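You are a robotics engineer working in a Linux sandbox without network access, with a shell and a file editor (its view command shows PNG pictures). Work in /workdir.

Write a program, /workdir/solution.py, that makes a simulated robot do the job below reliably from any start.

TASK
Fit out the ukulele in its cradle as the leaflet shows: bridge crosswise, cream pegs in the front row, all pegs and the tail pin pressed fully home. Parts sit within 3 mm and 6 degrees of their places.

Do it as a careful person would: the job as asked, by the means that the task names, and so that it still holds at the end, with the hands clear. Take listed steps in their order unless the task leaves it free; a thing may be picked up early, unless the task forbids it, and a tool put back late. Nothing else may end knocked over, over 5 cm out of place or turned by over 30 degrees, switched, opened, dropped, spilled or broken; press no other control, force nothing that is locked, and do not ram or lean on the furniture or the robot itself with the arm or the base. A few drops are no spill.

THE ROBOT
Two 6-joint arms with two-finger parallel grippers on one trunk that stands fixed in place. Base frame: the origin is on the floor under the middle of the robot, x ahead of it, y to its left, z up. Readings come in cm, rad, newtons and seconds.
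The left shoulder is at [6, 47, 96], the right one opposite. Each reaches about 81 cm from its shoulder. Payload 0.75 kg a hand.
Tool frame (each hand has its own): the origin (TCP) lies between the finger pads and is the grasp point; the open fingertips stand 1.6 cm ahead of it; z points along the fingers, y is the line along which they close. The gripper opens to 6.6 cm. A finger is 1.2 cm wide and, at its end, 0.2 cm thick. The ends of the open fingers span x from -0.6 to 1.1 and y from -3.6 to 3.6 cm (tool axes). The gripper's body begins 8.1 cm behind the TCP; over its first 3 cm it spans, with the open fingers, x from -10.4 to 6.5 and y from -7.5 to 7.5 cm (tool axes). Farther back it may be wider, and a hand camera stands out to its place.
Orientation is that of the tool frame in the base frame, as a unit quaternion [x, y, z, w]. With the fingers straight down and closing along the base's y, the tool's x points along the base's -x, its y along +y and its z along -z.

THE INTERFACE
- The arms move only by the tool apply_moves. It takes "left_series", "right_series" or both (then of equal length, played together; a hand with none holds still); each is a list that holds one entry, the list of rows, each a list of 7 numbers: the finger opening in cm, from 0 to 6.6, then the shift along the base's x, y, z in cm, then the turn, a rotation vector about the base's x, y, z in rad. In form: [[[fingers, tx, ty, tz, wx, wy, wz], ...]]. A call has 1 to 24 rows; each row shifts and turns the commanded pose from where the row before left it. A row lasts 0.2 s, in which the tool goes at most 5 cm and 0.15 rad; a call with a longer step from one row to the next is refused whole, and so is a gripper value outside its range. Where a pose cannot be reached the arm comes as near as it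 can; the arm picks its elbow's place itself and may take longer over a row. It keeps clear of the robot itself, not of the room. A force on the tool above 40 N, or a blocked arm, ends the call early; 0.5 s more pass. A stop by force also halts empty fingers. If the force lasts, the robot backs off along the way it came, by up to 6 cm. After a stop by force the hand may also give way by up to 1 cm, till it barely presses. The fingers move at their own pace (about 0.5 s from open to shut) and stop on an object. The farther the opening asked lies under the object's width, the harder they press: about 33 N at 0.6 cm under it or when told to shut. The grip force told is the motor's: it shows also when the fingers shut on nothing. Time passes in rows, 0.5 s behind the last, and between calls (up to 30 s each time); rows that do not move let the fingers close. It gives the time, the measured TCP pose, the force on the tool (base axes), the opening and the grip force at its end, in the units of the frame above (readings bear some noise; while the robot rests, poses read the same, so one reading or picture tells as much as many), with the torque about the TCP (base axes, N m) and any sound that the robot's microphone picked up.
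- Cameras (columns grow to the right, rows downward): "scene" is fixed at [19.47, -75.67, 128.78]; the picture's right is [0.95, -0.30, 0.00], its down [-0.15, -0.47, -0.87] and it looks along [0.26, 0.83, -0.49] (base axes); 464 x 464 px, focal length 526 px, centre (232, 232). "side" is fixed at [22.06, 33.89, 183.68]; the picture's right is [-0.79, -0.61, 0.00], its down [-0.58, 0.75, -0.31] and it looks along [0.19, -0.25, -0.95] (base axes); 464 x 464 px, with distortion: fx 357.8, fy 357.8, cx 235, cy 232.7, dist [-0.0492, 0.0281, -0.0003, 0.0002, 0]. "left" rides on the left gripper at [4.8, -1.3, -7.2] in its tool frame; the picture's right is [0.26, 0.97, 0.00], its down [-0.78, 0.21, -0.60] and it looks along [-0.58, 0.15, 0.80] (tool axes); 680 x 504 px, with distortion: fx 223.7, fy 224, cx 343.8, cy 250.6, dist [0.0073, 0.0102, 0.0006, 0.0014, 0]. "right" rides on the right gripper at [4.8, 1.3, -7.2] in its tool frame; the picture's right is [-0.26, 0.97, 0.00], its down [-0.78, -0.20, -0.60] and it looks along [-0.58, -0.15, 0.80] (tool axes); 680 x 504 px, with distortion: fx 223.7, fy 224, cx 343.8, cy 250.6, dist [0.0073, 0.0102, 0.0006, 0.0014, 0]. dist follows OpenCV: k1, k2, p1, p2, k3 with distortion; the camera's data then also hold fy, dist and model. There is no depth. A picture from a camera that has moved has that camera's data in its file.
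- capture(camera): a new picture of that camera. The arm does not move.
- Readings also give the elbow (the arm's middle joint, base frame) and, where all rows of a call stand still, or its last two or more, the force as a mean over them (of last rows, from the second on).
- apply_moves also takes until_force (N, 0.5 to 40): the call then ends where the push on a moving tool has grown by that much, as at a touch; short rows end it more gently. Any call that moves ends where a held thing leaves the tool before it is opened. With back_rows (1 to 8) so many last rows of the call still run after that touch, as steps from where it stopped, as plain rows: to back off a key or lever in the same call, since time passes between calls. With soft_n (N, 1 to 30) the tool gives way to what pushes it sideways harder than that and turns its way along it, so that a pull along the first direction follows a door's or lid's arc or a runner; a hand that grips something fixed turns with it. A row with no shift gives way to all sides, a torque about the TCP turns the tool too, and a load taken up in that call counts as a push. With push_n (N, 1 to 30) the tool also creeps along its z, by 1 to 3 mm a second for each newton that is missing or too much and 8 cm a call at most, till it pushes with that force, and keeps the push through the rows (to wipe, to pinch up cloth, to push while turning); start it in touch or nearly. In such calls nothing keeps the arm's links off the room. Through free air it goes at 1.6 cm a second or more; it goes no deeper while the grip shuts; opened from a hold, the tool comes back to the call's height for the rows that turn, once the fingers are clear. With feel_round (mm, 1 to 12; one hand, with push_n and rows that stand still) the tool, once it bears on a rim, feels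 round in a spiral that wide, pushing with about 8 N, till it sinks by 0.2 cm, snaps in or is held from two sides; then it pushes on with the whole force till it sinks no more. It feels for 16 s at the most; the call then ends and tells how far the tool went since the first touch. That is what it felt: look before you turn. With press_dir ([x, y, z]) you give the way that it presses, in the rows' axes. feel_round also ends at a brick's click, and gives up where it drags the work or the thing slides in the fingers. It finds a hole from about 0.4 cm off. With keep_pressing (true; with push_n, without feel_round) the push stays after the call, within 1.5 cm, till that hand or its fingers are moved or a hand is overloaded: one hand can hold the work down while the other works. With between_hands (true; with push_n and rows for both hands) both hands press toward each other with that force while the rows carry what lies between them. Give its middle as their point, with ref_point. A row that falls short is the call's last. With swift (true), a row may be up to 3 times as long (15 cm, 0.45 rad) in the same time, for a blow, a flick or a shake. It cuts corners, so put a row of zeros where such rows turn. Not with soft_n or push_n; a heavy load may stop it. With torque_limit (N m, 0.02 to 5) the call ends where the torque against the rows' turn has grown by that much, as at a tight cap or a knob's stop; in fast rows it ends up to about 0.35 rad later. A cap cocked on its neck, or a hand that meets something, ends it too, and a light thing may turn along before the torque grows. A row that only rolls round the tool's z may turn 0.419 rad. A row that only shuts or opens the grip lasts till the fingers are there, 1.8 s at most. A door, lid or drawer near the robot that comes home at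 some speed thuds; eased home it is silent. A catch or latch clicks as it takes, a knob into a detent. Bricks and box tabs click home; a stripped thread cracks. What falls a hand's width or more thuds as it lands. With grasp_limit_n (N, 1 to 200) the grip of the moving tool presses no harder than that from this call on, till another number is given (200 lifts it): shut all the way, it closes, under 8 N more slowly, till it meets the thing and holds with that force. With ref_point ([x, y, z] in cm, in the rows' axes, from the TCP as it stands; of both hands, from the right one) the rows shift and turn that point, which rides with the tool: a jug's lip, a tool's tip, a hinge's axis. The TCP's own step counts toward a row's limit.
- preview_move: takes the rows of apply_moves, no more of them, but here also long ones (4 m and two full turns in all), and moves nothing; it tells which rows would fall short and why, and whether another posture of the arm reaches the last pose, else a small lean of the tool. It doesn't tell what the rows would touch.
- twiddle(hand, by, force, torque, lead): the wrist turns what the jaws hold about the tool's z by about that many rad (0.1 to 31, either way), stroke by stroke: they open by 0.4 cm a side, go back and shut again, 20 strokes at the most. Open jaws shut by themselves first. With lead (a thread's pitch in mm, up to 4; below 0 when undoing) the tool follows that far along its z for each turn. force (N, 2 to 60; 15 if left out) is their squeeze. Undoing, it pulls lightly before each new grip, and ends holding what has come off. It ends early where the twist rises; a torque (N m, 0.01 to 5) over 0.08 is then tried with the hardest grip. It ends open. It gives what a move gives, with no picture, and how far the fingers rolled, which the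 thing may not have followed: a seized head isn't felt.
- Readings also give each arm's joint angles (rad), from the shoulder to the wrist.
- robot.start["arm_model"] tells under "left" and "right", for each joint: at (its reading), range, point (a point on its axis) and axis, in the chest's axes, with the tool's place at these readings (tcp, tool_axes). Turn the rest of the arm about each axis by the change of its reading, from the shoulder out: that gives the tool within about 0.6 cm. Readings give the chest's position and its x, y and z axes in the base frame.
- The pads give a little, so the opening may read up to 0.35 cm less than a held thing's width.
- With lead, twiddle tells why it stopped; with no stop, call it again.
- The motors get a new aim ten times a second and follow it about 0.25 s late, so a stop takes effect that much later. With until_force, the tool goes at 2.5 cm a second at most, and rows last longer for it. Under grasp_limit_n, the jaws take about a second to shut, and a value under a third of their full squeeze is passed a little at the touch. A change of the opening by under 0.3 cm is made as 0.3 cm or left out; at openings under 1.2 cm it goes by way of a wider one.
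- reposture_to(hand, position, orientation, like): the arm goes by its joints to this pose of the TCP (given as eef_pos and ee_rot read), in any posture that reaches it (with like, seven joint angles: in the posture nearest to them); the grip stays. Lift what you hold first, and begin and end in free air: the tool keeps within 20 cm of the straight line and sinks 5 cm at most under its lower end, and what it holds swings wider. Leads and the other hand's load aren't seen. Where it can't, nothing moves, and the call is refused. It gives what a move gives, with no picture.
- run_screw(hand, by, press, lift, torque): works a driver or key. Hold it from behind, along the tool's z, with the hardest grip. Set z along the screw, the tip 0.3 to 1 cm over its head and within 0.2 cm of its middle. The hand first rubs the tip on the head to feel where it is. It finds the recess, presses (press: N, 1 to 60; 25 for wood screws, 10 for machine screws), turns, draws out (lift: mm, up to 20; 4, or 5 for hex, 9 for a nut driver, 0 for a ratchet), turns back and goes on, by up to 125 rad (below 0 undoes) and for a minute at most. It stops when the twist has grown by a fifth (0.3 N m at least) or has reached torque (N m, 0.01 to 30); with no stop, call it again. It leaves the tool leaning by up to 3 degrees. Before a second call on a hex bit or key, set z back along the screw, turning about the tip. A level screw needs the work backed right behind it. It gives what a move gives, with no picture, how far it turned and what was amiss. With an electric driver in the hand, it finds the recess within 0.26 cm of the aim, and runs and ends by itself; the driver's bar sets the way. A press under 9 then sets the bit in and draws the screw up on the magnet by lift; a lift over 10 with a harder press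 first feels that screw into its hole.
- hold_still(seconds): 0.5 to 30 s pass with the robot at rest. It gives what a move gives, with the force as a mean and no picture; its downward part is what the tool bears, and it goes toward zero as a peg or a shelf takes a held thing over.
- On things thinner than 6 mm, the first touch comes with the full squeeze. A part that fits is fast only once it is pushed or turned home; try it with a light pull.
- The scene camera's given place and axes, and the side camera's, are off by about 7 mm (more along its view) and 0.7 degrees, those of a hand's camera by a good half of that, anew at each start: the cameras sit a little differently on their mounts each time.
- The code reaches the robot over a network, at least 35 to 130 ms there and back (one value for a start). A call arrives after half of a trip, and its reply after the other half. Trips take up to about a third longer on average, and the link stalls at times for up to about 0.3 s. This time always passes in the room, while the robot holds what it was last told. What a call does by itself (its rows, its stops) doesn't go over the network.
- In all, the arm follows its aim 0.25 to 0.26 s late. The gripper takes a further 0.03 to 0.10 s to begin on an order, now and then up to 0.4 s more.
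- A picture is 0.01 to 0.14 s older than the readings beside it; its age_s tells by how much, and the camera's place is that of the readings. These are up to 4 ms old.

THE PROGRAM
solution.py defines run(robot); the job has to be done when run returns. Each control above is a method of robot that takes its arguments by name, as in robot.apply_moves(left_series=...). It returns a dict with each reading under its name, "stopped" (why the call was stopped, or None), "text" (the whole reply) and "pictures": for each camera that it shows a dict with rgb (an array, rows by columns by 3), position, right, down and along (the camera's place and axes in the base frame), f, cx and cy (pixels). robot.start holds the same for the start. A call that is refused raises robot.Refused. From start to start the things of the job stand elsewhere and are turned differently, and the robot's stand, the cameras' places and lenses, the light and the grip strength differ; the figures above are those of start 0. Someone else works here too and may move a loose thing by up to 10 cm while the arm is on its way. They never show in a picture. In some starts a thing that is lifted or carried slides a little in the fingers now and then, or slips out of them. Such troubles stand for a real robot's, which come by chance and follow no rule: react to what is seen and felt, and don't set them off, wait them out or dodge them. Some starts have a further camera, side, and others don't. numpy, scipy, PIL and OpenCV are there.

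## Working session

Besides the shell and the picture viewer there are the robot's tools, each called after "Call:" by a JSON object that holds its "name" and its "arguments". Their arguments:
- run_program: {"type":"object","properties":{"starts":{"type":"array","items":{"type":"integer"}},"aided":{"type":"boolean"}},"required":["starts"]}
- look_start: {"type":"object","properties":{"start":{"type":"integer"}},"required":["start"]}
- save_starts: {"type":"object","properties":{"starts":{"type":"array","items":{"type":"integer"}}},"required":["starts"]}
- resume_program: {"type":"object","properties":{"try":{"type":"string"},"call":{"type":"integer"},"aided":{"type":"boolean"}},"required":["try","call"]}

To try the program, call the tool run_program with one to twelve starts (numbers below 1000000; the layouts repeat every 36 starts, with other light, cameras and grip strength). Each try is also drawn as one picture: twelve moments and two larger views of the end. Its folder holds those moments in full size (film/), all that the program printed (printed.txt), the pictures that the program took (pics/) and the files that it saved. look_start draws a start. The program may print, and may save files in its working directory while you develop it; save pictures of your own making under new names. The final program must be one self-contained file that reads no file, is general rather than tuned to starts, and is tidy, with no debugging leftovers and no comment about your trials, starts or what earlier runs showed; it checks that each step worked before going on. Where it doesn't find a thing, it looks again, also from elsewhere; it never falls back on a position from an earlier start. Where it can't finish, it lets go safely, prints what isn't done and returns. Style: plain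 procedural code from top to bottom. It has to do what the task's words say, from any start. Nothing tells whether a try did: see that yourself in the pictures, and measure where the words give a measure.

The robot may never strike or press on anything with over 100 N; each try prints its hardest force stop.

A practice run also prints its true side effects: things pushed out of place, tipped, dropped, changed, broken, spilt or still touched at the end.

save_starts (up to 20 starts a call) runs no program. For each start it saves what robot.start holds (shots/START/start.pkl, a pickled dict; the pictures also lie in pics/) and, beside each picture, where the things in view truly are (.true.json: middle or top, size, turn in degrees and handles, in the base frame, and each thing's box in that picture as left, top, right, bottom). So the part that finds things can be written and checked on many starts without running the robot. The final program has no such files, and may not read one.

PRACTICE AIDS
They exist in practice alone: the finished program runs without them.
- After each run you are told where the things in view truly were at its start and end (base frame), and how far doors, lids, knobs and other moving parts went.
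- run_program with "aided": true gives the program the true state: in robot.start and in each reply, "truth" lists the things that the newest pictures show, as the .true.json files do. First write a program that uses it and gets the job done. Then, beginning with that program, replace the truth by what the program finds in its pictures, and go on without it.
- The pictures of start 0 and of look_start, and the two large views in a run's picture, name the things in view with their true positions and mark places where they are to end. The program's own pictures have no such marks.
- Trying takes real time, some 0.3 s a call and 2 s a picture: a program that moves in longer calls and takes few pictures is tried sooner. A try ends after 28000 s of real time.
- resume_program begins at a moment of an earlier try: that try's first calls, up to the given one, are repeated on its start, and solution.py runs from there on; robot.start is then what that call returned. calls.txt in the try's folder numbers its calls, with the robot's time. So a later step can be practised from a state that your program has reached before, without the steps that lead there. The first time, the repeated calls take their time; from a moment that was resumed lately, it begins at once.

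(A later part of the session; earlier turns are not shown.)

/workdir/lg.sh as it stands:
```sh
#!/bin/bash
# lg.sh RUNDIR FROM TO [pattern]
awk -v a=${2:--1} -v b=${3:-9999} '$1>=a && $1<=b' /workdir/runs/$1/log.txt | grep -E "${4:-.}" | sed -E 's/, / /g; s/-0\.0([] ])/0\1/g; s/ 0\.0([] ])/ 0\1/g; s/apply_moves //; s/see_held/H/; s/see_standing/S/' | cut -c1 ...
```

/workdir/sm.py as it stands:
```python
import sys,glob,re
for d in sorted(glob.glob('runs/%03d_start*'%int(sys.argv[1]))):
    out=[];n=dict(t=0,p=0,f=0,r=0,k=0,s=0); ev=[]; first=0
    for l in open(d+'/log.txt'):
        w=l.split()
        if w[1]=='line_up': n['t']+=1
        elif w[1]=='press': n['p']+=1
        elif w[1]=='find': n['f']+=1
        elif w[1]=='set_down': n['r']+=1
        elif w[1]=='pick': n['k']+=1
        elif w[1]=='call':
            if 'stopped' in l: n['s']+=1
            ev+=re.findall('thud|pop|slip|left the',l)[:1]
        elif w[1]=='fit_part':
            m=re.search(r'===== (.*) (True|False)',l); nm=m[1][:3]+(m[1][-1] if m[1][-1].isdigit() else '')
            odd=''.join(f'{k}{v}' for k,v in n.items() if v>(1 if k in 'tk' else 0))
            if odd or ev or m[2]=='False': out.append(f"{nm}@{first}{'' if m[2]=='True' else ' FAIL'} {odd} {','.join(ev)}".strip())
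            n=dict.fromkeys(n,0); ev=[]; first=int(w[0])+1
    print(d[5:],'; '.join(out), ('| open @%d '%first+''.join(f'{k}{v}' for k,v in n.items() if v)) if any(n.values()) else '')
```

Call:
{"name": "run_program", "arguments": {"starts": [263,262,269,256,266,257,258,259,261,264,270,271]}}

```text
start 263: the program ran to its end; ended at 1354 s after 821 calls; force stops 0; side effects: none; picture: runs/039_start263/film.png
truly, at the start (base frame, cm): round soundboard middle [59.8, 34.7, 74.9], turned -180.0 degrees; cream bone saddle middle [39.0, 28.5, 75.4], turned -90.0 degrees; black string nut middle [44.0, 37.9, 74.9], turned 154.0 degrees; dark fretboard middle [37.7, -9.0, 75.2], turned -90.0 degrees; shell medallion middle [37.4, 15.5, 74.7], turned -98.0 degrees; shell medallion middle [43.5, 2.1, 74.7], turned -137.0 degrees; cream tuning peg middle [37.0, -30.5, 76.3], turned -90.0 degrees; cream tuning peg middle [37.0, -35.5, 76.3], turned -90.0 degrees; cream tuning peg middle [37.0, -40.5, 76.3], turned -90.0 degrees; cream tuning peg middle [37.0, -45.5, 76.3], turned -90.0 degrees; black tuning peg middle [42.5, -30.5, 76.3], turned -90.0 degrees; black tuning peg middle [42.5, -35.5, 76.3], turned -90.0 degrees; black tuning peg middle [42.5, -40.5, 76.3], turned -90.0 degrees; black tuning peg middle [42.5, -45.5, 76.3], turned -90.0 degrees; brass tail pin middle [39.7, -50.5, 76.0], turned -90.0 degrees; ukulele body middle [56.0, -10.7, 76.9], turned -90.0 degrees
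truly, at the end (base frame, cm): round soundboard middle [56.2, 7.5, 78.1], turned -88.0 degrees; cream bone saddle middle [56.2, 7.5, 79.2], turned 92.0 degrees; black string nut middle [55.9, -24.3, 78.1], turned -90.0 degrees; dark fretboard middle [56.0, -13.6, 78.2], turned -90.0 degrees; shell medallion middle [53.4, -1.0, 77.9], turned -15.0 degrees; shell medallion middle [58.8, -0.9, 77.9], turned -91.0 degrees; cream tuning peg middle [53.6, -28.0, 78.4], turned 30.0 degrees; cream tuning peg middle [53.6, -31.0, 78.4], turned -106.0 degrees; cream tuning peg middle [53.5, -34.0, 78.4], turned 67.0 degrees; cream tuning peg middle [53.5, -37.0, 78.4], turned 44.0 degrees; black tuning peg middle [58.2, -28.0, 78.4], turned 22.0 degrees; black tuning peg middle [58.2, -31.0, 78.4], turned -92.0 degrees; black tuning peg middle [58.1, -34.0, 78.4], turned -91.0 degrees; black tuning peg middle [58.1, -37.0, 78.5], turned 32.0 degrees; brass tail pin middle [56.2, 15.8, 78.0], turned -33.0 degrees
The ukulele is fitted out.
194 looks 821 calls 1354 s; wall 1736

start 262: the program ran to its end; ended at 1362 s after 886 calls; force stops 1, the hardest at 40 N; side effects: none; picture: runs/039_start262/film.png
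truly, at the start (base frame, cm): round soundboard middle [55.0, 38.2, 74.9], turned 159.0 degrees; cream bone saddle middle [39.0, 28.5, 75.4], turned -90.0 degrees; black string nut middle [38.4, 38.6, 74.9], turned 161.0 degrees; dark fretboard middle [38.7, -8.9, 75.2], turned -96.0 degrees; shell medallion middle [60.6, 22.3, 74.7], turned -90.0 degrees; shell medallion middle [48.5, 24.6, 74.7], turned 148.0 degrees; cream tuning peg middle [37.0, -30.5, 76.3], turned -90.0 degrees; cream tuning peg middle [37.0, -35.5, 76.3], turned -90.0 degrees; cream tuning peg middle [37.0, -40.5, 76.3], turned -90.0 degrees; cream tuning peg middle [37.0, -45.5, 76.3], turned -90.0 degrees; black tuning peg middle [42.5, -30.5, 76.3], turned -90.0 degrees; black tuning peg middle [42.5, -35.5, 76.3], turned -90.0 degrees; black tuning peg middle [42.5, -40.5, 76.3], turned -90.0 degrees; black tuning peg middle [42.5, -45.5, 76.3], turned -90.0 degrees; brass tail pin middle [39.7, -50.5, 76.0], turned -90.0 degrees; ukulele body middle [56.0, -10.7, 76.9], turned -90.0 degrees
truly, at the end (base frame, cm): round soundboard middle [56.1, 7.4, 78.1], turned 90.0 degrees; cream bone saddle middle [56.2, 7.4, 79.2], turned 90.0 degrees; black string nut middle [55.9, -24.3, 78.1], turned -90.0 degrees; dark fretboard middle [56.0, -13.6, 78.2], turned -90.0 degrees; shell medallion middle [53.4, -1.1, 77.9], turned -73.0 degrees; shell medallion middle [58.8, -1.1, 77.9], turned -135.0 degrees; cream tuning peg middle [53.6, -28.0, 78.3], turned 16.0 degrees; cream tuning peg middle [53.6, -31.0, 78.4], turned -106.0 degrees; cream tuning peg middle [53.6, -34.0, 78.4], turned 42.0 degrees; cream tuning peg middle [53.6, -37.0, 78.4], turned 46.0 degrees; black tuning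 peg middle [58.2, -28.0, 78.4], turned 17.0 degrees; black tuning peg middle [58.2, -31.0, 78.4], turned 30.0 degrees; black tuning peg middle [58.2, -34.0, 78.4], turned -90.0 degrees; black tuning peg middle [58.2, -37.0, 78.4], turned 29.0 degrees; brass tail pin middle [56.2, 15.8, 78.0], turned -65.0 degrees
The ukulele is fitted out.
188 looks 886 calls 1362 s; wall 1822

start 269: the program ran to its end; ended at 1292 s after 789 calls; force stops 0; side effects: none; picture: runs/039_start269/film.png
truly, at the start (base frame, cm): round soundboard middle [63.8, 37.8, 74.9], turned 22.0 degrees; cream bone saddle middle [39.0, 28.5, 75.4], turned -90.0 degrees; black string nut middle [44.9, 17.2, 74.9], turned -156.0 degrees; dark fretboard middle [37.8, -3.9, 75.1], turned -86.0 degrees; shell medallion middle [44.2, 39.1, 74.7], turned -13.0 degrees; shell medallion middle [44.0, -6.0, 74.7], turned 60.0 degrees; cream tuning peg middle [37.0, -30.5, 76.3], turned -90.0 degrees; cream tuning peg middle [37.0, -35.5, 76.3], turned -90.0 degrees; cream tuning peg middle [37.0, -40.5, 76.3], turned -90.0 degrees; cream tuning peg middle [37.0, -45.5, 76.3], turned -90.0 degrees; black tuning peg middle [42.5, -30.5, 76.3], turned -90.0 degrees; black tuning peg middle [42.5, -35.5, 76.3], turned -90.0 degrees; black tuning peg middle [42.5, -40.5, 76.3], turned -90.0 degrees; black tuning peg middle [42.5, -45.5, 76.3], turned -90.0 degrees; brass tail pin middle [39.7, -50.5, 76.0], turned -90.0 degrees; ukulele body middle [56.0, -10.7, 76.9], turned -90.0 degrees
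truly, at the end (base frame, cm): round soundboard middle [56.0, 7.5, 78.1], turned 90.0 degrees; cream bone saddle middle [56.0, 7.5, 79.2], turned 90.0 degrees; black string nut middle [56.0, -24.3, 78.1], turned 90.0 degrees; dark fretboard middle [56.0, -13.5, 78.2], turned -90.0 degrees; shell medallion middle [53.3, -1.0, 77.9], turned -121.0 degrees; shell medallion middle [58.8, -0.9, 77.9], turned 135.0 degrees; cream tuning peg middle [53.7, -28.0, 78.4], turned 30.0 degrees; cream tuning peg middle [53.7, -31.0, 78.4], turned -121.0 degrees; cream tuning peg middle [53.7, -34.0, 78.4], turned -120.0 degrees; cream tuning peg middle [53.6, -37.0, 78.4], turned -105.0 degrees; black tuning peg middle [58.3, -28.0, 78.4], turned -106.0 degrees; black tuning peg middle [58.3, -31.0, 78.4], turned -105.0 degrees; black tuning peg middle [58.3, -34.0, 78.4], turned 30.0 degrees; black tuning peg middle [58.3, -37.0, 78.4], turned -89.0 degrees; brass tail pin middle [56.0, 15.8, 78.0], turned -45.0 degrees
The ukulele is fitted out.
192 looks 789 calls 1292 s; wall 1653

start 256: the program ran to its end; ended at 1560 s after 856 calls; force stops 0; side effects: none; picture: runs/039_start256/film.png
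truly, at the start (base frame, cm): round soundboard middle [49.4, 32.3, 74.9], turned -75.0 degrees; cream bone saddle middle [39.0, 28.5, 75.4], turned -90.0 degrees; black string nut middle [43.3, 17.4, 74.9], turned 60.0 degrees; dark fretboard middle [39.0, -4.3, 75.1], turned -96.0 degrees; shell medallion middle [65.7, 28.5, 74.7], turned -8.0 degrees; shell medallion middle [42.2, 10.2, 74.7], turned -74.0 degrees; cream tuning peg middle [37.0, -30.5, 76.3], turned -90.0 degrees; cream tuning peg middle [37.0, -35.5, 76.3], turned -90.0 degrees; cream tuning peg middle [37.0, -40.5, 76.3], turned -90.0 degrees; cream tuning peg middle [37.0, -45.5, 76.3], turned -90.0 degrees; black tuning peg middle [42.5, -30.5, 76.3], turned -90.0 degrees; black tuning peg middle [42.5, -35.5, 76.3], turned -90.0 degrees; black tuning peg middle [42.5, -40.5, 76.3], turned -90.0 degrees; black tuning peg middle [42.5, -45.5, 76.3], turned -90.0 degrees; brass tail pin middle [39.7, -50.5, 76.0], turned -90.0 degrees; ukulele body middle [56.0, -10.7, 76.9], turned -90.0 degrees
truly, at the end (base frame, cm): round soundboard middle [56.0, 7.5, 78.1], turned 91.0 degrees; cream bone saddle middle [56.0, 7.5, 79.2], turned 91.0 degrees; black string nut middle [56.0, -24.3, 78.1], turned -90.0 degrees; dark fretboard middle [56.0, -13.6, 78.2], turned -90.0 degrees; shell medallion middle [53.3, -1.0, 77.9], turned -78.0 degrees; shell medallion middle [58.7, -0.9, 77.9], turned -59.0 degrees; cream tuning peg middle [53.7, -27.9, 78.4], turned 30.0 degrees; cream tuning peg middle [53.7, -31.0, 78.5], turned 45.0 degrees; cream tuning peg middle [53.7, -34.0, 78.4], turned 46.0 degrees; cream tuning peg middle [53.6, -36.9, 78.4], turned 47.0 degrees; black tuning peg middle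 [58.3, -27.9, 78.4], turned 17.0 degrees; black tuning peg middle [58.3, -30.9, 78.4], turned 30.0 degrees; black tuning peg middle [58.3, -33.9, 78.4], turned -104.0 degrees; black tuning peg middle [58.3, -36.9, 78.4], turned 47.0 degrees; brass tail pin middle [55.9, 15.9, 78.0], turned -46.0 degrees
The ukulele is fitted out.
203 looks 856 calls 1560 s; wall 2017

start 266: the program ran to its end; ended at 1143 s after 723 calls; force stops 0; side effects: none; picture: runs/039_start266/film.png
truly, at the start (base frame, cm): round soundboard middle [42.7, 40.7, 74.9], turned -29.0 degrees; cream bone saddle middle [39.0, 28.5, 75.4], turned -90.0 degrees; black string nut middle [42.1, 13.4, 74.9], turned 163.0 degrees; dark fretboard middle [40.2, -8.9, 75.2], turned -98.0 degrees; shell medallion middle [33.4, 7.7, 74.7], turned -108.0 degrees; shell medallion middle [32.5, 28.7, 74.7], turned 96.0 degrees; cream tuning peg middle [37.0, -30.5, 76.3], turned -90.0 degrees; cream tuning peg middle [37.0, -35.5, 76.3], turned -90.0 degrees; cream tuning peg middle [37.0, -40.5, 76.3], turned -90.0 degrees; cream tuning peg middle [37.0, -45.5, 76.3], turned -90.0 degrees; black tuning peg middle [42.5, -30.5, 76.3], turned -90.0 degrees; black tuning peg middle [42.5, -35.5, 76.3], turned -90.0 degrees; black tuning peg middle [42.5, -40.5, 76.3], turned -90.0 degrees; black tuning peg middle [42.5, -45.5, 76.3], turned -90.0 degrees; brass tail pin middle [39.7, -50.5, 76.0], turned -90.0 degrees; ukulele body middle [56.0, -10.7, 76.9], turned -90.0 degrees
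truly, at the end (base frame, cm): round soundboard middle [56.2, 7.4, 78.1], turned -90.0 degrees; cream bone saddle middle [56.2, 7.4, 79.2], turned 90.0 degrees; black string nut middle [56.0, -24.3, 78.1], turned 90.0 degrees; dark fretboard middle [56.0, -13.6, 78.2], turned -90.0 degrees; shell medallion middle [58.8, -1.0, 77.9], turned -179.0 degrees; shell medallion middle [53.4, -1.1, 77.9], turned -4.0 degrees; cream tuning peg middle [53.7, -28.0, 78.4], turned 32.0 degrees; cream tuning peg middle [53.7, -31.0, 78.4], turned 18.0 degrees; cream tuning peg middle [53.7, -34.0, 78.4], turned 61.0 degrees; cream tuning peg middle [53.7, -37.1, 78.4], turned 44.0 degrees; black tuning peg middle [58.3, -28.0, 78.4], turned 16.0 degrees; black tuning peg middle [58.3, -31.0, 78.4], turned -91.0 degrees; black tuning peg middle [58.3, -34.0, 78.4], turned 72.0 degrees; black tuning peg middle [58.2, -37.0, 78.4], turned -91.0 degrees; brass tail pin middle [56.2, 15.8, 78.0], turned 44.0 degrees
The ukulele is fitted out.
174 looks 723 calls 1143 s; wall 1551

start 257: the program ran to its end; ended at 1312 s after 828 calls; force stops 0; side effects: none; picture: runs/039_start257/film.png
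truly, at the start (base frame, cm): round soundboard middle [54.9, 35.9, 74.9], turned -77.0 degrees; cream bone saddle middle [39.0, 28.5, 75.4], turned -90.0 degrees; black string nut middle [45.0, 32.2, 74.9], turned 78.0 degrees; dark fretboard middle [40.5, -12.9, 75.0], turned -100.0 degrees; shell medallion middle [34.4, 17.2, 74.7], turned 146.0 degrees; shell medallion middle [42.8, 4.0, 74.7], turned 73.0 degrees; cream tuning peg middle [37.0, -30.5, 76.3], turned -90.0 degrees; cream tuning peg middle [37.0, -35.5, 76.3], turned -90.0 degrees; cream tuning peg middle [37.0, -40.5, 76.3], turned -90.0 degrees; cream tuning peg middle [37.0, -45.5, 76.3], turned -90.0 degrees; black tuning peg middle [42.5, -30.5, 76.3], turned -90.0 degrees; black tuning peg middle [42.5, -35.5, 76.3], turned -90.0 degrees; black tuning peg middle [42.5, -40.5, 76.3], turned -90.0 degrees; black tuning peg middle [42.5, -45.5, 76.3], turned -90.0 degrees; brass tail pin middle [39.7, -50.5, 76.0], turned -90.0 degrees; ukulele body middle [56.0, -10.7, 76.9], turned -90.0 degrees
truly, at the end (base frame, cm): round soundboard middle [56.2, 7.3, 78.1], turned -90.0 degrees; cream bone saddle middle [56.2, 7.4, 79.2], turned 90.0 degrees; black string nut middle [56.0, -24.4, 78.1], turned -90.0 degrees; dark fretboard middle [56.1, -13.6, 78.2], turned -90.0 degrees; shell medallion middle [53.4, -1.1, 77.9], turned -121.0 degrees; shell medallion middle [58.9, -1.1, 77.9], turned 104.0 degrees; cream tuning peg middle [53.6, -28.1, 78.4], turned -120.0 degrees; cream tuning peg middle [53.6, -31.1, 78.4], turned -106.0 degrees; cream tuning peg middle [53.6, -34.1, 78.4], turned -121.0 degrees; cream tuning peg middle [53.6, -37.1, 78.4], turned -121.0 degrees; black tuning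 peg middle [58.2, -28.1, 78.4], turned -135.0 degrees; black tuning peg middle [58.2, -31.1, 78.4], turned -91.0 degrees; black tuning peg middle [58.2, -34.1, 78.3], turned 29.0 degrees; black tuning peg middle [58.1, -37.1, 78.4], turned -107.0 degrees; brass tail pin middle [56.2, 15.7, 78.0], turned -76.0 degrees
The ukulele is fitted out.
190 looks 828 calls 1312 s; wall 1703

start 258: the program ran to its end; ended at 3257 s after 1957 calls; force stops 16, the hardest at 65 N; side effects: none; picture: runs/039_start258/film.png
truly, at the start (base frame, cm): round soundboard middle [64.4, 32.7, 74.9], turned -106.0 degrees; cream bone saddle middle [39.0, 28.5, 75.4], turned -90.0 degrees; black string nut middle [44.2, -3.3, 74.9], turned -16.0 degrees; dark fretboard middle [37.8, -8.6, 75.2], turned -87.0 degrees; shell medallion middle [49.1, 26.3, 74.7], turned -125.0 degrees; shell medallion middle [39.6, -22.0, 74.7], turned -81.0 degrees; cream tuning peg middle [37.0, -30.5, 76.3], turned -90.0 degrees; cream tuning peg middle [37.0, -35.5, 76.3], turned -90.0 degrees; cream tuning peg middle [37.0, -40.5, 76.3], turned -90.0 degrees; cream tuning peg middle [37.0, -45.5, 76.3], turned -90.0 degrees; black tuning peg middle [42.5, -30.5, 76.3], turned -90.0 degrees; black tuning peg middle [42.5, -35.5, 76.3], turned -90.0 degrees; black tuning peg middle [42.5, -40.5, 76.3], turned -90.0 degrees; black tuning peg middle [42.5, -45.5, 76.3], turned -90.0 degrees; brass tail pin middle [39.7, -50.5, 76.0], turned -90.0 degrees; ukulele body middle [56.0, -10.7, 76.9], turned -90.0 degrees
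truly, at the end (base frame, cm): round soundboard middle [56.1, 7.5, 78.1], turned -91.0 degrees; cream bone saddle middle [56.1, 7.5, 79.2], turned 89.0 degrees; black string nut middle [55.9, -24.3, 78.1], turned -90.0 degrees; dark fretboard middle [56.0, -13.6, 78.2], turned -91.0 degrees; shell medallion middle [58.8, -1.0, 77.9], turned -57.0 degrees; shell medallion middle [53.5, -0.9, 77.9], turned 15.0 degrees; cream tuning peg middle [53.6, -28.0, 78.3], turned -120.0 degrees; cream tuning peg middle [53.6, -31.0, 78.4], turned 45.0 degrees; cream tuning peg middle [53.5, -34.0, 78.4], turned 47.0 degrees; cream tuning peg middle [53.5, -37.0, 78.5], turned 44.0 degrees; black tuning peg middle [58.2, -28.0, 78.4], turned 30.0 degrees; black tuning peg middle [58.2, -31.0, 78.4], turned -92.0 degrees; black tuning peg middle [58.1, -34.0, 78.4], turned -106.0 degrees; black tuning peg middle [58.1, -37.0, 78.4], turned 45.0 degrees; brass tail pin middle [56.2, 15.8, 78.0], turned -5.0 degrees; ukulele body middle [56.0, -10.7, 76.9], turned -90.0 degrees
budget
358 looks 1957 calls 3257 s; wall 3605

start 259: the program ran to its end; ended at 1202 s after 766 calls; force stops 0; side effects: none; picture: runs/039_start259/film.png
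truly, at the start (base frame, cm): round soundboard middle [64.8, 31.1, 74.9], turned 120.0 degrees; cream bone saddle middle [39.0, 28.5, 75.4], turned -90.0 degrees; black string nut middle [34.5, 37.6, 74.9], turned 65.0 degrees; dark fretboard middle [41.4, -3.7, 75.0], turned -83.0 degrees; shell medallion middle [42.2, 40.0, 74.7], turned -56.0 degrees; shell medallion middle [40.0, 15.9, 74.7], turned -67.0 degrees; cream tuning peg middle [37.0, -30.5, 76.3], turned -90.0 degrees; cream tuning peg middle [37.0, -35.5, 76.3], turned -90.0 degrees; cream tuning peg middle [37.0, -40.5, 76.3], turned -90.0 degrees; cream tuning peg middle [37.0, -45.5, 76.3], turned -90.0 degrees; black tuning peg middle [42.5, -30.5, 76.3], turned -90.0 degrees; black tuning peg middle [42.5, -35.5, 76.3], turned -90.0 degrees; black tuning peg middle [42.5, -40.5, 76.3], turned -90.0 degrees; black tuning peg middle [42.5, -45.5, 76.3], turned -90.0 degrees; brass tail pin middle [39.7, -50.5, 76.0], turned -90.0 degrees; ukulele body middle [56.0, -10.7, 76.9], turned -90.0 degrees
truly, at the end (base frame, cm): round soundboard middle [56.2, 7.4, 78.1], turned 90.0 degrees; cream bone saddle middle [56.2, 7.4, 79.2], turned 90.0 degrees; black string nut middle [56.0, -24.4, 78.1], turned -90.0 degrees; dark fretboard middle [56.0, -13.6, 78.2], turned -90.0 degrees; shell medallion middle [53.5, -1.0, 77.9], turned -17.0 degrees; shell medallion middle [58.9, -1.1, 77.9], turned -166.0 degrees; cream tuning peg middle [53.6, -28.0, 78.4], turned 30.0 degrees; cream tuning peg middle [53.6, -31.0, 78.4], turned -105.0 degrees; cream tuning peg middle [53.5, -34.0, 78.4], turned 42.0 degrees; cream tuning peg middle [53.6, -37.0, 78.4], turned 45.0 degrees; black tuning peg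 middle [58.2, -28.1, 78.4], turned 16.0 degrees; black tuning peg middle [58.2, -31.1, 78.4], turned 29.0 degrees; black tuning peg middle [58.1, -34.1, 78.4], turned -91.0 degrees; black tuning peg middle [58.1, -37.1, 78.4], turned 28.0 degrees; brass tail pin middle [56.2, 15.8, 78.0], turned -123.0 degrees
The ukulele is fitted out.
174 looks 766 calls 1202 s; wall 1578

start 261: the program ran to its end; ended at 1067 s after 645 calls; force stops 0; side effects: none; picture: runs/039_start261/film.png
truly, at the start (base frame, cm): round soundboard middle [54.6, 35.7, 74.9], turned 128.0 degrees; cream bone saddle middle [39.0, 28.5, 75.4], turned -90.0 degrees; black string nut middle [32.0, 2.8, 74.9], turned 46.0 degrees; dark fretboard middle [41.2, -14.3, 75.1], turned -75.0 degrees; shell medallion middle [33.8, 21.1, 74.7], turned 8.0 degrees; shell medallion middle [32.1, -19.8, 74.7], turned 117.0 degrees; cream tuning peg middle [37.0, -30.5, 76.3], turned -90.0 degrees; cream tuning peg middle [37.0, -35.5, 76.3], turned -90.0 degrees; cream tuning peg middle [37.0, -40.5, 76.3], turned -90.0 degrees; cream tuning peg middle [37.0, -45.5, 76.3], turned -90.0 degrees; black tuning peg middle [42.5, -30.5, 76.3], turned -90.0 degrees; black tuning peg middle [42.5, -35.5, 76.3], turned -90.0 degrees; black tuning peg middle [42.5, -40.5, 76.3], turned -90.0 degrees; black tuning peg middle [42.5, -45.5, 76.3], turned -90.0 degrees; brass tail pin middle [39.7, -50.5, 76.0], turned -90.0 degrees; ukulele body middle [56.0, -10.7, 76.9], turned -90.0 degrees
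truly, at the end (base frame, cm): round soundboard middle [56.0, 7.4, 78.1], turned 91.0 degrees; cream bone saddle middle [56.0, 7.4, 79.2], turned 91.0 degrees; black string nut middle [56.0, -24.3, 78.1], turned -90.0 degrees; dark fretboard middle [56.0, -13.6, 78.2], turned -90.0 degrees; shell medallion middle [53.3, -1.1, 77.9], turned -76.0 degrees; shell medallion middle [58.7, -1.0, 77.9], turned -134.0 degrees; cream tuning peg middle [53.7, -28.0, 78.4], turned 14.0 degrees; cream tuning peg middle [53.7, -31.0, 78.4], turned -106.0 degrees; cream tuning peg middle [53.7, -34.0, 78.4], turned -107.0 degrees; cream tuning peg middle [53.7, -37.0, 78.4], turned -106.0 degrees; black tuning peg middle [58.2, -28.0, 78.4], turned 16.0 degrees; black tuning peg middle [58.3, -31.0, 78.4], turned 30.0 degrees; black tuning peg middle [58.2, -34.0, 78.4], turned -89.0 degrees; black tuning peg middle [58.2, -37.1, 78.4], turned 29.0 degrees; brass tail pin middle [56.0, 15.8, 78.0], turned -161.0 degrees
The ukulele is fitted out.
162 looks 645 calls 1067 s; wall 1440

start 264: the program ran to its end; ended at 1167 s after 736 calls; force stops 0; side effects: none; picture: runs/039_start264/film.png
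truly, at the start (base frame, cm): round soundboard middle [49.8, 39.8, 74.9], turned -83.0 degrees; cream bone saddle middle [39.0, 28.5, 75.4], turned -90.0 degrees; black string nut middle [44.1, 16.9, 74.9], turned -127.0 degrees; dark fretboard middle [34.3, -8.7, 75.0], turned -90.0 degrees; shell medallion middle [33.4, 15.9, 74.7], turned -68.0 degrees; shell medallion middle [43.4, -11.3, 74.7], turned -21.0 degrees; cream tuning peg middle [37.0, -30.5, 76.3], turned -90.0 degrees; cream tuning peg middle [37.0, -35.5, 76.3], turned -90.0 degrees; cream tuning peg middle [37.0, -40.5, 76.3], turned -90.0 degrees; cream tuning peg middle [37.0, -45.5, 76.3], turned -90.0 degrees; black tuning peg middle [42.5, -30.5, 76.3], turned -90.0 degrees; black tuning peg middle [42.5, -35.5, 76.3], turned -90.0 degrees; black tuning peg middle [42.5, -40.5, 76.3], turned -90.0 degrees; black tuning peg middle [42.5, -45.5, 76.3], turned -90.0 degrees; brass tail pin middle [39.7, -50.5, 76.0], turned -90.0 degrees; ukulele body middle [56.0, -10.7, 76.9], turned -90.0 degrees
truly, at the end (base frame, cm): round soundboard middle [56.0, 7.5, 78.1], turned -89.0 degrees; cream bone saddle middle [56.0, 7.5, 79.2], turned 91.0 degrees; black string nut middle [56.0, -24.3, 78.1], turned 90.0 degrees; dark fretboard middle [56.0, -13.5, 78.2], turned -90.0 degrees; shell medallion middle [53.3, -1.0, 77.9], turned 14.0 degrees; shell medallion middle [58.7, -0.9, 77.9], turned 60.0 degrees; cream tuning peg middle [53.6, -27.9, 78.4], turned 30.0 degrees; cream tuning peg middle [53.6, -30.9, 78.4], turned 46.0 degrees; cream tuning peg middle [53.6, -33.9, 78.4], turned -106.0 degrees; cream tuning peg middle [53.6, -36.9, 78.4], turned 46.0 degrees; black tuning peg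 middle [58.2, -28.0, 78.5], turned 15.0 degrees; black tuning peg middle [58.2, -31.0, 78.4], turned 31.0 degrees; black tuning peg middle [58.2, -34.0, 78.4], turned -90.0 degrees; black tuning peg middle [58.2, -37.0, 78.4], turned -105.0 degrees; brass tail pin middle [56.0, 15.8, 78.0], turned -17.0 degrees
The ukulele is fitted out.
170 looks 736 calls 1166 s; wall 1591

start 270: the program ran to its end; ended at 1266 s after 788 calls; force stops 1, the hardest at 40 N; side effects: none; picture: runs/039_start270/film.png
truly, at the start (base frame, cm): round soundboard middle [65.8, 28.6, 74.9], turned -107.0 degrees; cream bone saddle middle [39.0, 28.5, 75.4], turned -90.0 degrees; black string nut middle [46.7, 23.1, 74.9], turned 160.0 degrees; dark fretboard middle [38.4, -13.1, 75.1], turned -88.0 degrees; shell medallion middle [41.1, 11.7, 74.7], turned 62.0 degrees; shell medallion middle [39.5, 38.0, 74.7], turned 94.0 degrees; cream tuning peg middle [37.0, -30.5, 76.3], turned -90.0 degrees; cream tuning peg middle [37.0, -35.5, 76.3], turned -90.0 degrees; cream tuning peg middle [37.0, -40.5, 76.3], turned -90.0 degrees; cream tuning peg middle [37.0, -45.5, 76.3], turned -90.0 degrees; black tuning peg middle [42.5, -30.5, 76.3], turned -90.0 degrees; black tuning peg middle [42.5, -35.5, 76.3], turned -90.0 degrees; black tuning peg middle [42.5, -40.5, 76.3], turned -90.0 degrees; black tuning peg middle [42.5, -45.5, 76.3], turned -90.0 degrees; brass tail pin middle [39.7, -50.5, 76.0], turned -90.0 degrees; ukulele body middle [56.0, -10.7, 76.9], turned -90.0 degrees
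truly, at the end (base frame, cm): round soundboard middle [56.2, 7.4, 78.1], turned -90.0 degrees; cream bone saddle middle [56.3, 7.4, 79.2], turned 90.0 degrees; black string nut middle [55.9, -24.4, 78.1], turned 89.0 degrees; dark fretboard middle [56.0, -13.6, 78.2], turned -90.0 degrees; shell medallion middle [58.8, -1.1, 77.9], turned 30.0 degrees; shell medallion middle [53.5, -1.1, 77.9], turned -15.0 degrees; cream tuning peg middle [53.6, -28.1, 78.4], turned -120.0 degrees; cream tuning peg middle [53.5, -31.0, 78.4], turned 44.0 degrees; cream tuning peg middle [53.5, -34.0, 78.4], turned 47.0 degrees; cream tuning peg middle [53.5, -37.0, 78.4], turned -120.0 degrees; black tuning peg middle [58.2, -28.1, 78.4], turned -105.0 degrees; black tuning peg middle [58.1, -31.1, 78.4], turned 29.0 degrees; black tuning peg middle [58.1, -34.1, 78.4], turned 44.0 degrees; black tuning peg middle [58.0, -37.1, 78.4], turned -106.0 degrees; brass tail pin middle [56.3, 15.7, 78.0], turned -124.0 degrees
The ukulele is fitted out.
184 looks 788 calls 1266 s; wall 1654

start 271: the program ran to its end; ended at 1148 s after 707 calls; force stops 1, the hardest at 40 N; side effects: none; picture: runs/039_start271/film.png
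truly, at the start (base frame, cm): round soundboard middle [69.0, 31.6, 74.9], turned -84.0 degrees; cream bone saddle middle [39.0, 28.5, 75.4], turned -90.0 degrees; black string nut middle [48.4, 19.9, 74.9], turned 90.0 degrees; dark fretboard middle [39.2, -8.3, 75.2], turned -67.0 degrees; shell medallion middle [38.5, 11.8, 74.7], turned -110.0 degrees; shell medallion middle [36.4, 5.8, 74.7], turned -59.0 degrees; cream tuning peg middle [37.0, -30.5, 76.3], turned -90.0 degrees; cream tuning peg middle [37.0, -35.5, 76.3], turned -90.0 degrees; cream tuning peg middle [37.0, -40.5, 76.3], turned -90.0 degrees; cream tuning peg middle [37.0, -45.5, 76.3], turned -90.0 degrees; black tuning peg middle [42.5, -30.5, 76.3], turned -90.0 degrees; black tuning peg middle [42.5, -35.5, 76.3], turned -90.0 degrees; black tuning peg middle [42.5, -40.5, 76.3], turned -90.0 degrees; black tuning peg middle [42.5, -45.5, 76.3], turned -90.0 degrees; brass tail pin middle [39.7, -50.5, 76.0], turned -90.0 degrees; ukulele body middle [56.0, -10.7, 76.9], turned -90.0 degrees
truly, at the end (base frame, cm): round soundboard middle [56.1, 7.5, 78.1], turned -89.0 degrees; cream bone saddle middle [56.0, 7.5, 79.2], turned 91.0 degrees; black string nut middle [56.0, -24.4, 78.1], turned -90.0 degrees; dark fretboard middle [56.0, -13.7, 78.2], turned -90.0 degrees; shell medallion middle [58.8, -1.1, 77.9], turned -149.0 degrees; shell medallion middle [53.4, -1.1, 77.9], turned -16.0 degrees; cream tuning peg middle [53.6, -28.1, 78.4], turned 30.0 degrees; cream tuning peg middle [53.6, -31.1, 78.4], turned 40.0 degrees; cream tuning peg middle [53.6, -34.1, 78.4], turned 59.0 degrees; cream tuning peg middle [53.6, -37.1, 78.4], turned 44.0 degrees; black tuning peg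 middle [58.2, -28.1, 78.4], turned 30.0 degrees; black tuning peg middle [58.2, -31.1, 78.4], turned 31.0 degrees; black tuning peg middle [58.2, -34.1, 78.4], turned 44.0 degrees; black tuning peg middle [58.1, -37.1, 78.4], turned -106.0 degrees; brass tail pin middle [56.2, 15.7, 78.0], turned -1.0 degrees
The ukulele is fitted out.
173 looks 707 calls 1148 s; wall 1502
```

```bash
cd /workdir; python3 sm.py 39; grep -n "stopped" runs/039_start258/log.txt | cut -c1-150
```

```text
039_start256 nut@24 f1r5k7s1 left the; tai@84 p1r1k2; med2@114 f1; bla4@150 t3; cre3@181 p1 
039_start257 sou@0 t2; nut@24 t3r1k2; sad@44 t2; tai@60 p1r1k2; bla3@116 p1; bla4@129 p1; cre1@142 p1; cre2@155 p1; cre4@177 p1 
039_start258 fre@14 t2; nut@24 t2; sad@35 t29f1r5k6s16; tai@236 p1r1k2; bla1@274 p1; cre1@314 p1; cre2@327 p1 | open @349 t1k1
039_start259 sou@0 t2; nut@25 r1k2; sad@41 t2; tai@52 p1r1k2; med1@74 t2; med2@84 t2; bla3@112 p1; cre4@161 p1 
039_start261 sad@33 t4; tai@48 p1r1k2; med2@78 f1 
039_start262 nut@22 t6r1k2; tai@57 t2p2r1k2; med1@86 t2s1; cre1@140 p1; cre2@153 p1; cre4@175 p1 
039_start263 sou@0 t2; fre@16 f1k2s1 left the; nut@28 r1k2; sad@44 t2p2k2; tai@70 p1r1k2; cre1@144 p1; cre2@157 t2p1; cre4@181 p1 
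039_start264 nut@22 r1k2; tai@47 p1r1k2; med1@69 t2; bla2@97 t2; cre2@135 p1; cre3@148 p1 
039_start266 sou@0 t2; tai@44 r1k2; med1@60 t2; med2@70 t2f1; bla2@95 p1; cre2@135 p1; cre3@148 p1; cre4@161 p1 
039_start269 nut@22 t2p2r1k3; sad@55 t2; tai@66 p1r1k2; bla1@104 p1; bla2@117 p1; cre1@148 p1; cre2@161 p1 
039_start270 nut@22 t2f1r1k3s1 left the; sad@45 s1; tai@54 p1r1k2; med2@84 t3; bla1@96 p1; cre1@136 f1k2; cre2@147 p1; cre3@160 p1 
039_start271 nut@22 r1k2; sad@38 s1; tai@48 t2p1r1k2; bla1@88 p1; bla4@118 t2p1; cre4@160 p1 
131:43 call 212 apply_moves {'stopped': 'stopped in row 6 (left hand): the force on the tool passed its limit at 40 N (the readings are from after the
133:44 call 215 apply_moves {'stopped': 'stopped in row 7 (left hand): the force on the tool passed its limit at 40 N (the readings are from after the
137:46 call 220 apply_moves {'stopped': 'stopped in row 4 (left hand): the force on the tool passed its limit at 40 N (the readings are from after the
139:47 call 223 apply_moves {'stopped': 'stopped in row 3 (left hand): the force on the tool passed its limit at 40 N (the readings are from after the
154:52 call 254 apply_moves {'stopped': 'stopped in row 2 (left hand): the force on the tool passed its limit at 40 N (the readings are from after the
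158:54 call 261 apply_moves {'stopped': 'stopped in row 4 (left hand): the force on the tool passed its limit at 40 N (the readings are from after the
160:55 call 264 apply_moves {'stopped': 'stopped in row 7 (left hand): the force on the tool passed its limit at 40 N (the readings are from after the
162:56 call 267 apply_moves {'stopped': 'stopped in row 9 (left hand): the force on the tool passed its limit at 65 N (the readings are from after the
432:124 call 738 apply_moves {'stopped': 'stopped in row 2 (right hand): the force on the tool passed its limit at 40 N (the readings are from after t
443:131 call 772 apply_moves {'stopped': 'stopped in row 2 (right hand): the force on the tool passed its limit at 40 N (the readings are from after t
454:138 call 806 apply_moves {'stopped': 'stopped in row 2 (right hand): the force on the tool passed its limit at 40 N (the readings are from after t
465:145 call 840 apply_moves {'stopped': 'stopped in row 2 (right hand): the force on the tool passed its limit at 40 N (the readings are from after t
475:152 call 873 apply_moves {'stopped': 'stopped in row 2 (right hand): the force on the tool passed its limit at 40 N (the readings are from after t
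487:159 call 908 apply_moves {'stopped': 'stopped in row 2 (right hand): the force on the tool passed its limit at 40 N (the readings are from after t
498:166 call 942 apply_moves {'stopped': 'stopped in row 2 (right hand): the force on the tool passed its limit at 40 N (the readings are from after t
523:173 call 990 apply_moves {'stopped': 'stopped in row 2 (right hand): the force on the tool passed its limit at 40 N (the readings are from after t
```

```bash
cd /workdir; W=170 ./lg.sh 039_start258 35 75 | grep -v -E "sink|survey" | sed -E "s/apply_moves//; s/'stopped in row/row/" | head -80
```

```text
35 S True [38.99 28.85 74.62] uku 0.00/0 blo 0.77/238 sad 0.69/31
36 S True [38.96 28.84 74.62] uku 0.00/0 blo 0.77/254 sad 0.65/36
37 H -16.74 +21.06 h -3.52 -0.47 r -10.9 -42.8 -1.4 F [6 -3 -8] w 0.33 [1.38 0.22 2.32] sad 0.46/28 sad 0.41/24 sad 0.55/26
37 pick saddle True left cost 1.8 w 0.4 tilt 31.36 False
38 H -1.08 -0.69 h +6.23 +6.35 r -3.0 -1.2 -4.5 F [10 -14 -10] w 0.33 [1.37 0.22 2.33] sou 0.89/209 sad 0.53/24 sad 0.53/24
39 H -0.11 +0.23 h +1.50 +1.76 r +6.5 +2.9 +0.0 F [-11 13 13] w 0.33 [1.37 0.22 2.33] sou 0.74/149 sad 0.62/28 sad 0.63/29
40 H +0.04 +0.30 h +1.08 +1.34 r +6.2 +2.8 -0.2 F [1 6 12] w 0.34 [1.37 0.22 2.32] sou 0.64/80 sad 0.59/27 sad 0.56/24
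41 H +0.15 +0.29 h +0.94 +1.24 r +6.1 +3.3 +0.1 F [13 -6 2] w 0.33 [1.37 0.22 2.32] sou 0.69/88 sad 0.56/25 sad 0.58/26
42 H +0.15 +0.30 h +0.97 +1.26 r +6.1 +3.2 +0.2 F [-4 13 16] w 0.33 [1.37 0.22 2.33] sou 0.69/90 sad 0.51/23 sad 0.48/21
43 H -1.75 +0.21 h +2.63 +5.35 r -14.7 -37.0 -1.2 F [7 6 12] w 0.33 [-0.91 -0.22 -0.27] sad 0.44/20 sad 0.40/18 sad 0.78/32
43 call 212 {'stopped': row 6 (left hand): the force on the tool passed its limit at 40 N (the readings are from after the stop); the commanded pose is now th
44 H +0.96 -0.80 h +3.05 +3.20 r +2.6 +1.7 +1.7 F [4 -4 1] w 0.39 [-1.15 -0.14 -0.31] sou 0.70/250 sad 0.52/23 sad 0.64/32
44 call 215 {'stopped': row 7 (left hand): the force on the tool passed its limit at 40 N (the readings are from after the stop); the commanded pose is now th
45 H +0.92 -0.71 h +3.07 +3.23 r +0.3 +2.0 +0.7 F [-8 12 1] w 0.36 [-1.16 -0.14 -0.31] sou 0.71/241 sad 0.56/27 sad 0.66/31
45 line_up 26 +0.92 -0.71 h +3.07 +3.23 r +0.3 +2.0 +0.7
46 H +0.93 -0.72 h +3.09 +3.25 r -0.1 +2.1 +1.0 F [-8 12 1] w 0.36 [-1.16 -0.14 -0.31] sou 0.72/251 sad 0.56/27 sad 0.63/31
46 call 220 {'stopped': row 4 (left hand): the force on the tool passed its limit at 40 N (the readings are from after the stop); the commanded pose is now th
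47 H -3.70 -2.12 h +3.80 +7.64 r +18.9 -61.8 -8.1 F [4 -6 2] w 0.45 [0.3 -0.71 -5.47] sad 0.54/30 sad 0.45/26 sad 0.74/147
47 call 223 {'stopped': row 3 (left hand): the force on the tool passed its limit at 40 N (the readings are from after the stop); the commanded pose is now th
48 H -3.71 -2.08 h +3.95 +7.83 r +17.8 -62.0 -7.5 F [3 -3 2] w 0.4 [0.25 -0.69 -5.51] sou 0.66/224 sad 0.72/138 sad 0.76/145
49 H -5.96 +4.31 h +8.87 +9.02 r +6.2 -1.3 +3.0 F [-2 1 -3] w 0.33 [0.25 -0.69 -5.51] sad 0.12/35 sad 0.03/6 sad 0.16/23
50 H -5.57 +3.95 h +8.17 +8.36 r +2.7 -2.3 +1.3 F [-19 15 0] w 0.33 [0.25 -0.69 -5.51] sad 0.07/18 sad 0.05/10 sad 0.44/32
51 H -5.58 +4.01 h +7.76 +7.94 r +2.8 -2.0 +1.4 F [0 1 -2] w 0.33 [0.25 -0.69 -5.51] sad 0.07/13 sad 0.07/18 sad 0.28/24
52 H -5.47 +4.08 h +8.42 +8.64 r +2.3 -2.6 +1.5 F [-4 3 -5] w 0.33 [0.25 -0.69 -5.51] sad 0.12/26 sad 0.07/23 sad 0.12/29
52 line_up 28 -5.47 +4.08 h +8.42 +8.64 r +2.3 -2.6 +1.5
52 call 254 {'stopped': row 2 (left hand): the force on the tool passed its limit at 40 N (the readings are from after the stop); the commanded pose is now th
53 H -5.94 +3.89 h +4.84 +4.93 r +2.1 -1.0 +0.2 F [-15 10 0] w 0.33 [0.25 -0.69 -5.51] sad 0.13/29 sad 0.12/22 sad 0.20/46
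53 enter ----- saddle False 65
54 call 261 {'stopped': row 4 (left hand): the force on the tool passed its limit at 40 N (the readings are from after the stop); the commanded pose is now th
55 H -13.33 +4.63 h +1.51 +1.74 r -3.6 +1.6 +43.5 F [1 -2 3] w 0.33 [0.25 -0.69 -5.51] sad 0.08/23 sad 0.09/28 sad 0.26/13
55 call 264 {'stopped': row 7 (left hand): the force on the tool passed its limit at 40 N (the readings are from after the stop); the commanded pose is now th
56 H -12.98 +4.39 h +1.41 +1.70 r -3.5 +2.6 +43.3 F [3 -2 0] w 0.33 [0.25 -0.69 -5.51] sad 0.18/50 sad 0.09/28 sad 0.31/25
56 call 267 {'stopped': row 9 (left hand): the force on the tool passed its limit at 65 N (the readings are from after the stop); the commanded pose is now th
56 set_down False [44.0 0 74.13] [42.72 11.66 80.86] 2.02 
57 find saddle True [40.64 11.44 74.33] 90.0
58 S True [40.63 11.44 74.33] uku 0.93/416 sad 1.00/81 sad 1.00/81
59 S True [40.64 11.43 74.34] uku 0.88/245 sad 1.00/101 sad 1.00/101
60 H -15.28 +4.12 h -2.74 -2.30 r +83.8 -33.9 -35.7 F [3 -6 -7] w 4.28 [1.58 0.01 1.98] sou 0.00/0 sou 0.00/0 sad 0.96/99
60 pick saddle True left cost 9.67 w 4.4 tilt 61.46 False
61 H -0.78 +0.01 h +4.83 +6.16 r +8.5 +18.0 +15.5 F [4 -1 4] w 4.28 [1.58 0.01 1.96] sou 0.68/248 sad 0.52/54 sad 0.50/52
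62 H -3.97 -1.21 h +5.04 +5.53 r +6.1 +6.6 +14.7 F [20 -7 -7] w 4.28 [1.58 0 1.96] sou 0.58/182 sad 0.56/58 sad 0.54/56
63 H -1.14 -0.53 h +1.89 +2.52 r +8.2 +8.8 +18.4 F [-20 9 6] w 4.28 [1.59 0 1.96] sou 0.66/236 sad 0.52/53 sad 0.53/54
64 H +1.82 +0.27 h +8.41 +8.74 r +7.0 -3.7 +1.2 F [7 -3 -1] w 4.28 [1.59 0 1.96] sou 1.00/18 sad 0.58/58 sad 0.60/61
65 H +2.50 +0.18 h +9.40 +9.72 r +6.5 -3.4 +3.0 F [-18 7 -1] w 4.28 [1.59 0 1.96] sou 0.00/0 sad 0.64/67 sad 0.64/67
66 H +2.28 +0.23 h +9.11 +9.41 r +6.6 -3.1 +3.1 F [-18 9 0] w 4.28 [1.59 0 1.96] sou 0.00/0 sad 0.56/57 sad 0.58/59
67 H +2.37 +0.33 h +9.01 +9.30 r +6.9 -3.1 +3.3 F [19 -7 0] w 4.28 [1.59 0 1.95] sou 0.00/0 sad 0.60/62 sad 0.59/61
68 H +2.56 +0.24 h +10.37 +10.74 r +6.6 -4.1 +3.1 F [-20 8 -1] w 4.28 [1.59 0 1.96] sou 0.00/0 sad 0.59/61 sad 0.60/62
69 H +2.63 +0.23 h +9.74 +10.07 r +6.7 -3.5 +3.2 F [13 -5 2] w 4.28 [1.59 0 1.96] sou 0.00/0 sad 0.72/74 sad 0.71/72
69 line_up 30 +2.63 +0.23 h +9.74 +10.07 r +6.7 -3.5 +3.2
70 H +0.82 +0.13 h +4.12 +4.24 r +7.3 -0.8 +1.2 F [-11 4 0] w 4.28 [1.59 0 1.96] sou 0.78/259 sad 0.72/75 sad 0.72/75
71 H +2.25 +0.20 h +10.14 +10.57 r +6.2 -5.0 +1.4 F [15 -5 -5] w 4.28 [1.59 0 1.95] sou 0.00/0 sad 0.75/78 sad 0.76/79
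72 H +2.29 +0.11 h +9.40 +9.78 r +6.5 -4.2 +2.1 F [16 -6 0] w 4.28 [1.59 0 1.95] sou 0.00/0 sad 0.69/70 sad 0.69/70
73 H +2.24 +0.32 h +9.26 +9.59 r +6.4 -3.7 +2.3 F [-13 6 -1] w 4.28 [1.59 0 1.96] sou 0.00/0 sad 0.64/65 sad 0.68/69
74 H +2.51 +0.34 h +9.64 +9.98 r +6.7 -3.8 +2.9 F [18 -6 0] w 4.28 [1.59 0 1.96] sou 0.00/0 sad 0.62/63 sad 0.65/66
75 H +2.50 +0.29 h +10.19 +10.58 r +6.6 -4.4 +2.8 F [-6 2 1] w 4.28 [1.59 0 1.96] sou 0.00/0 sad 0.68/71 sad 0.70/72
```

```bash
cd /workdir; rm -f v/a.png; python3 lv.py 039_start258 35 36 37 38 39 40 42 43 44 47 r=90 n=5 s=350
```

```text
(no output)
```

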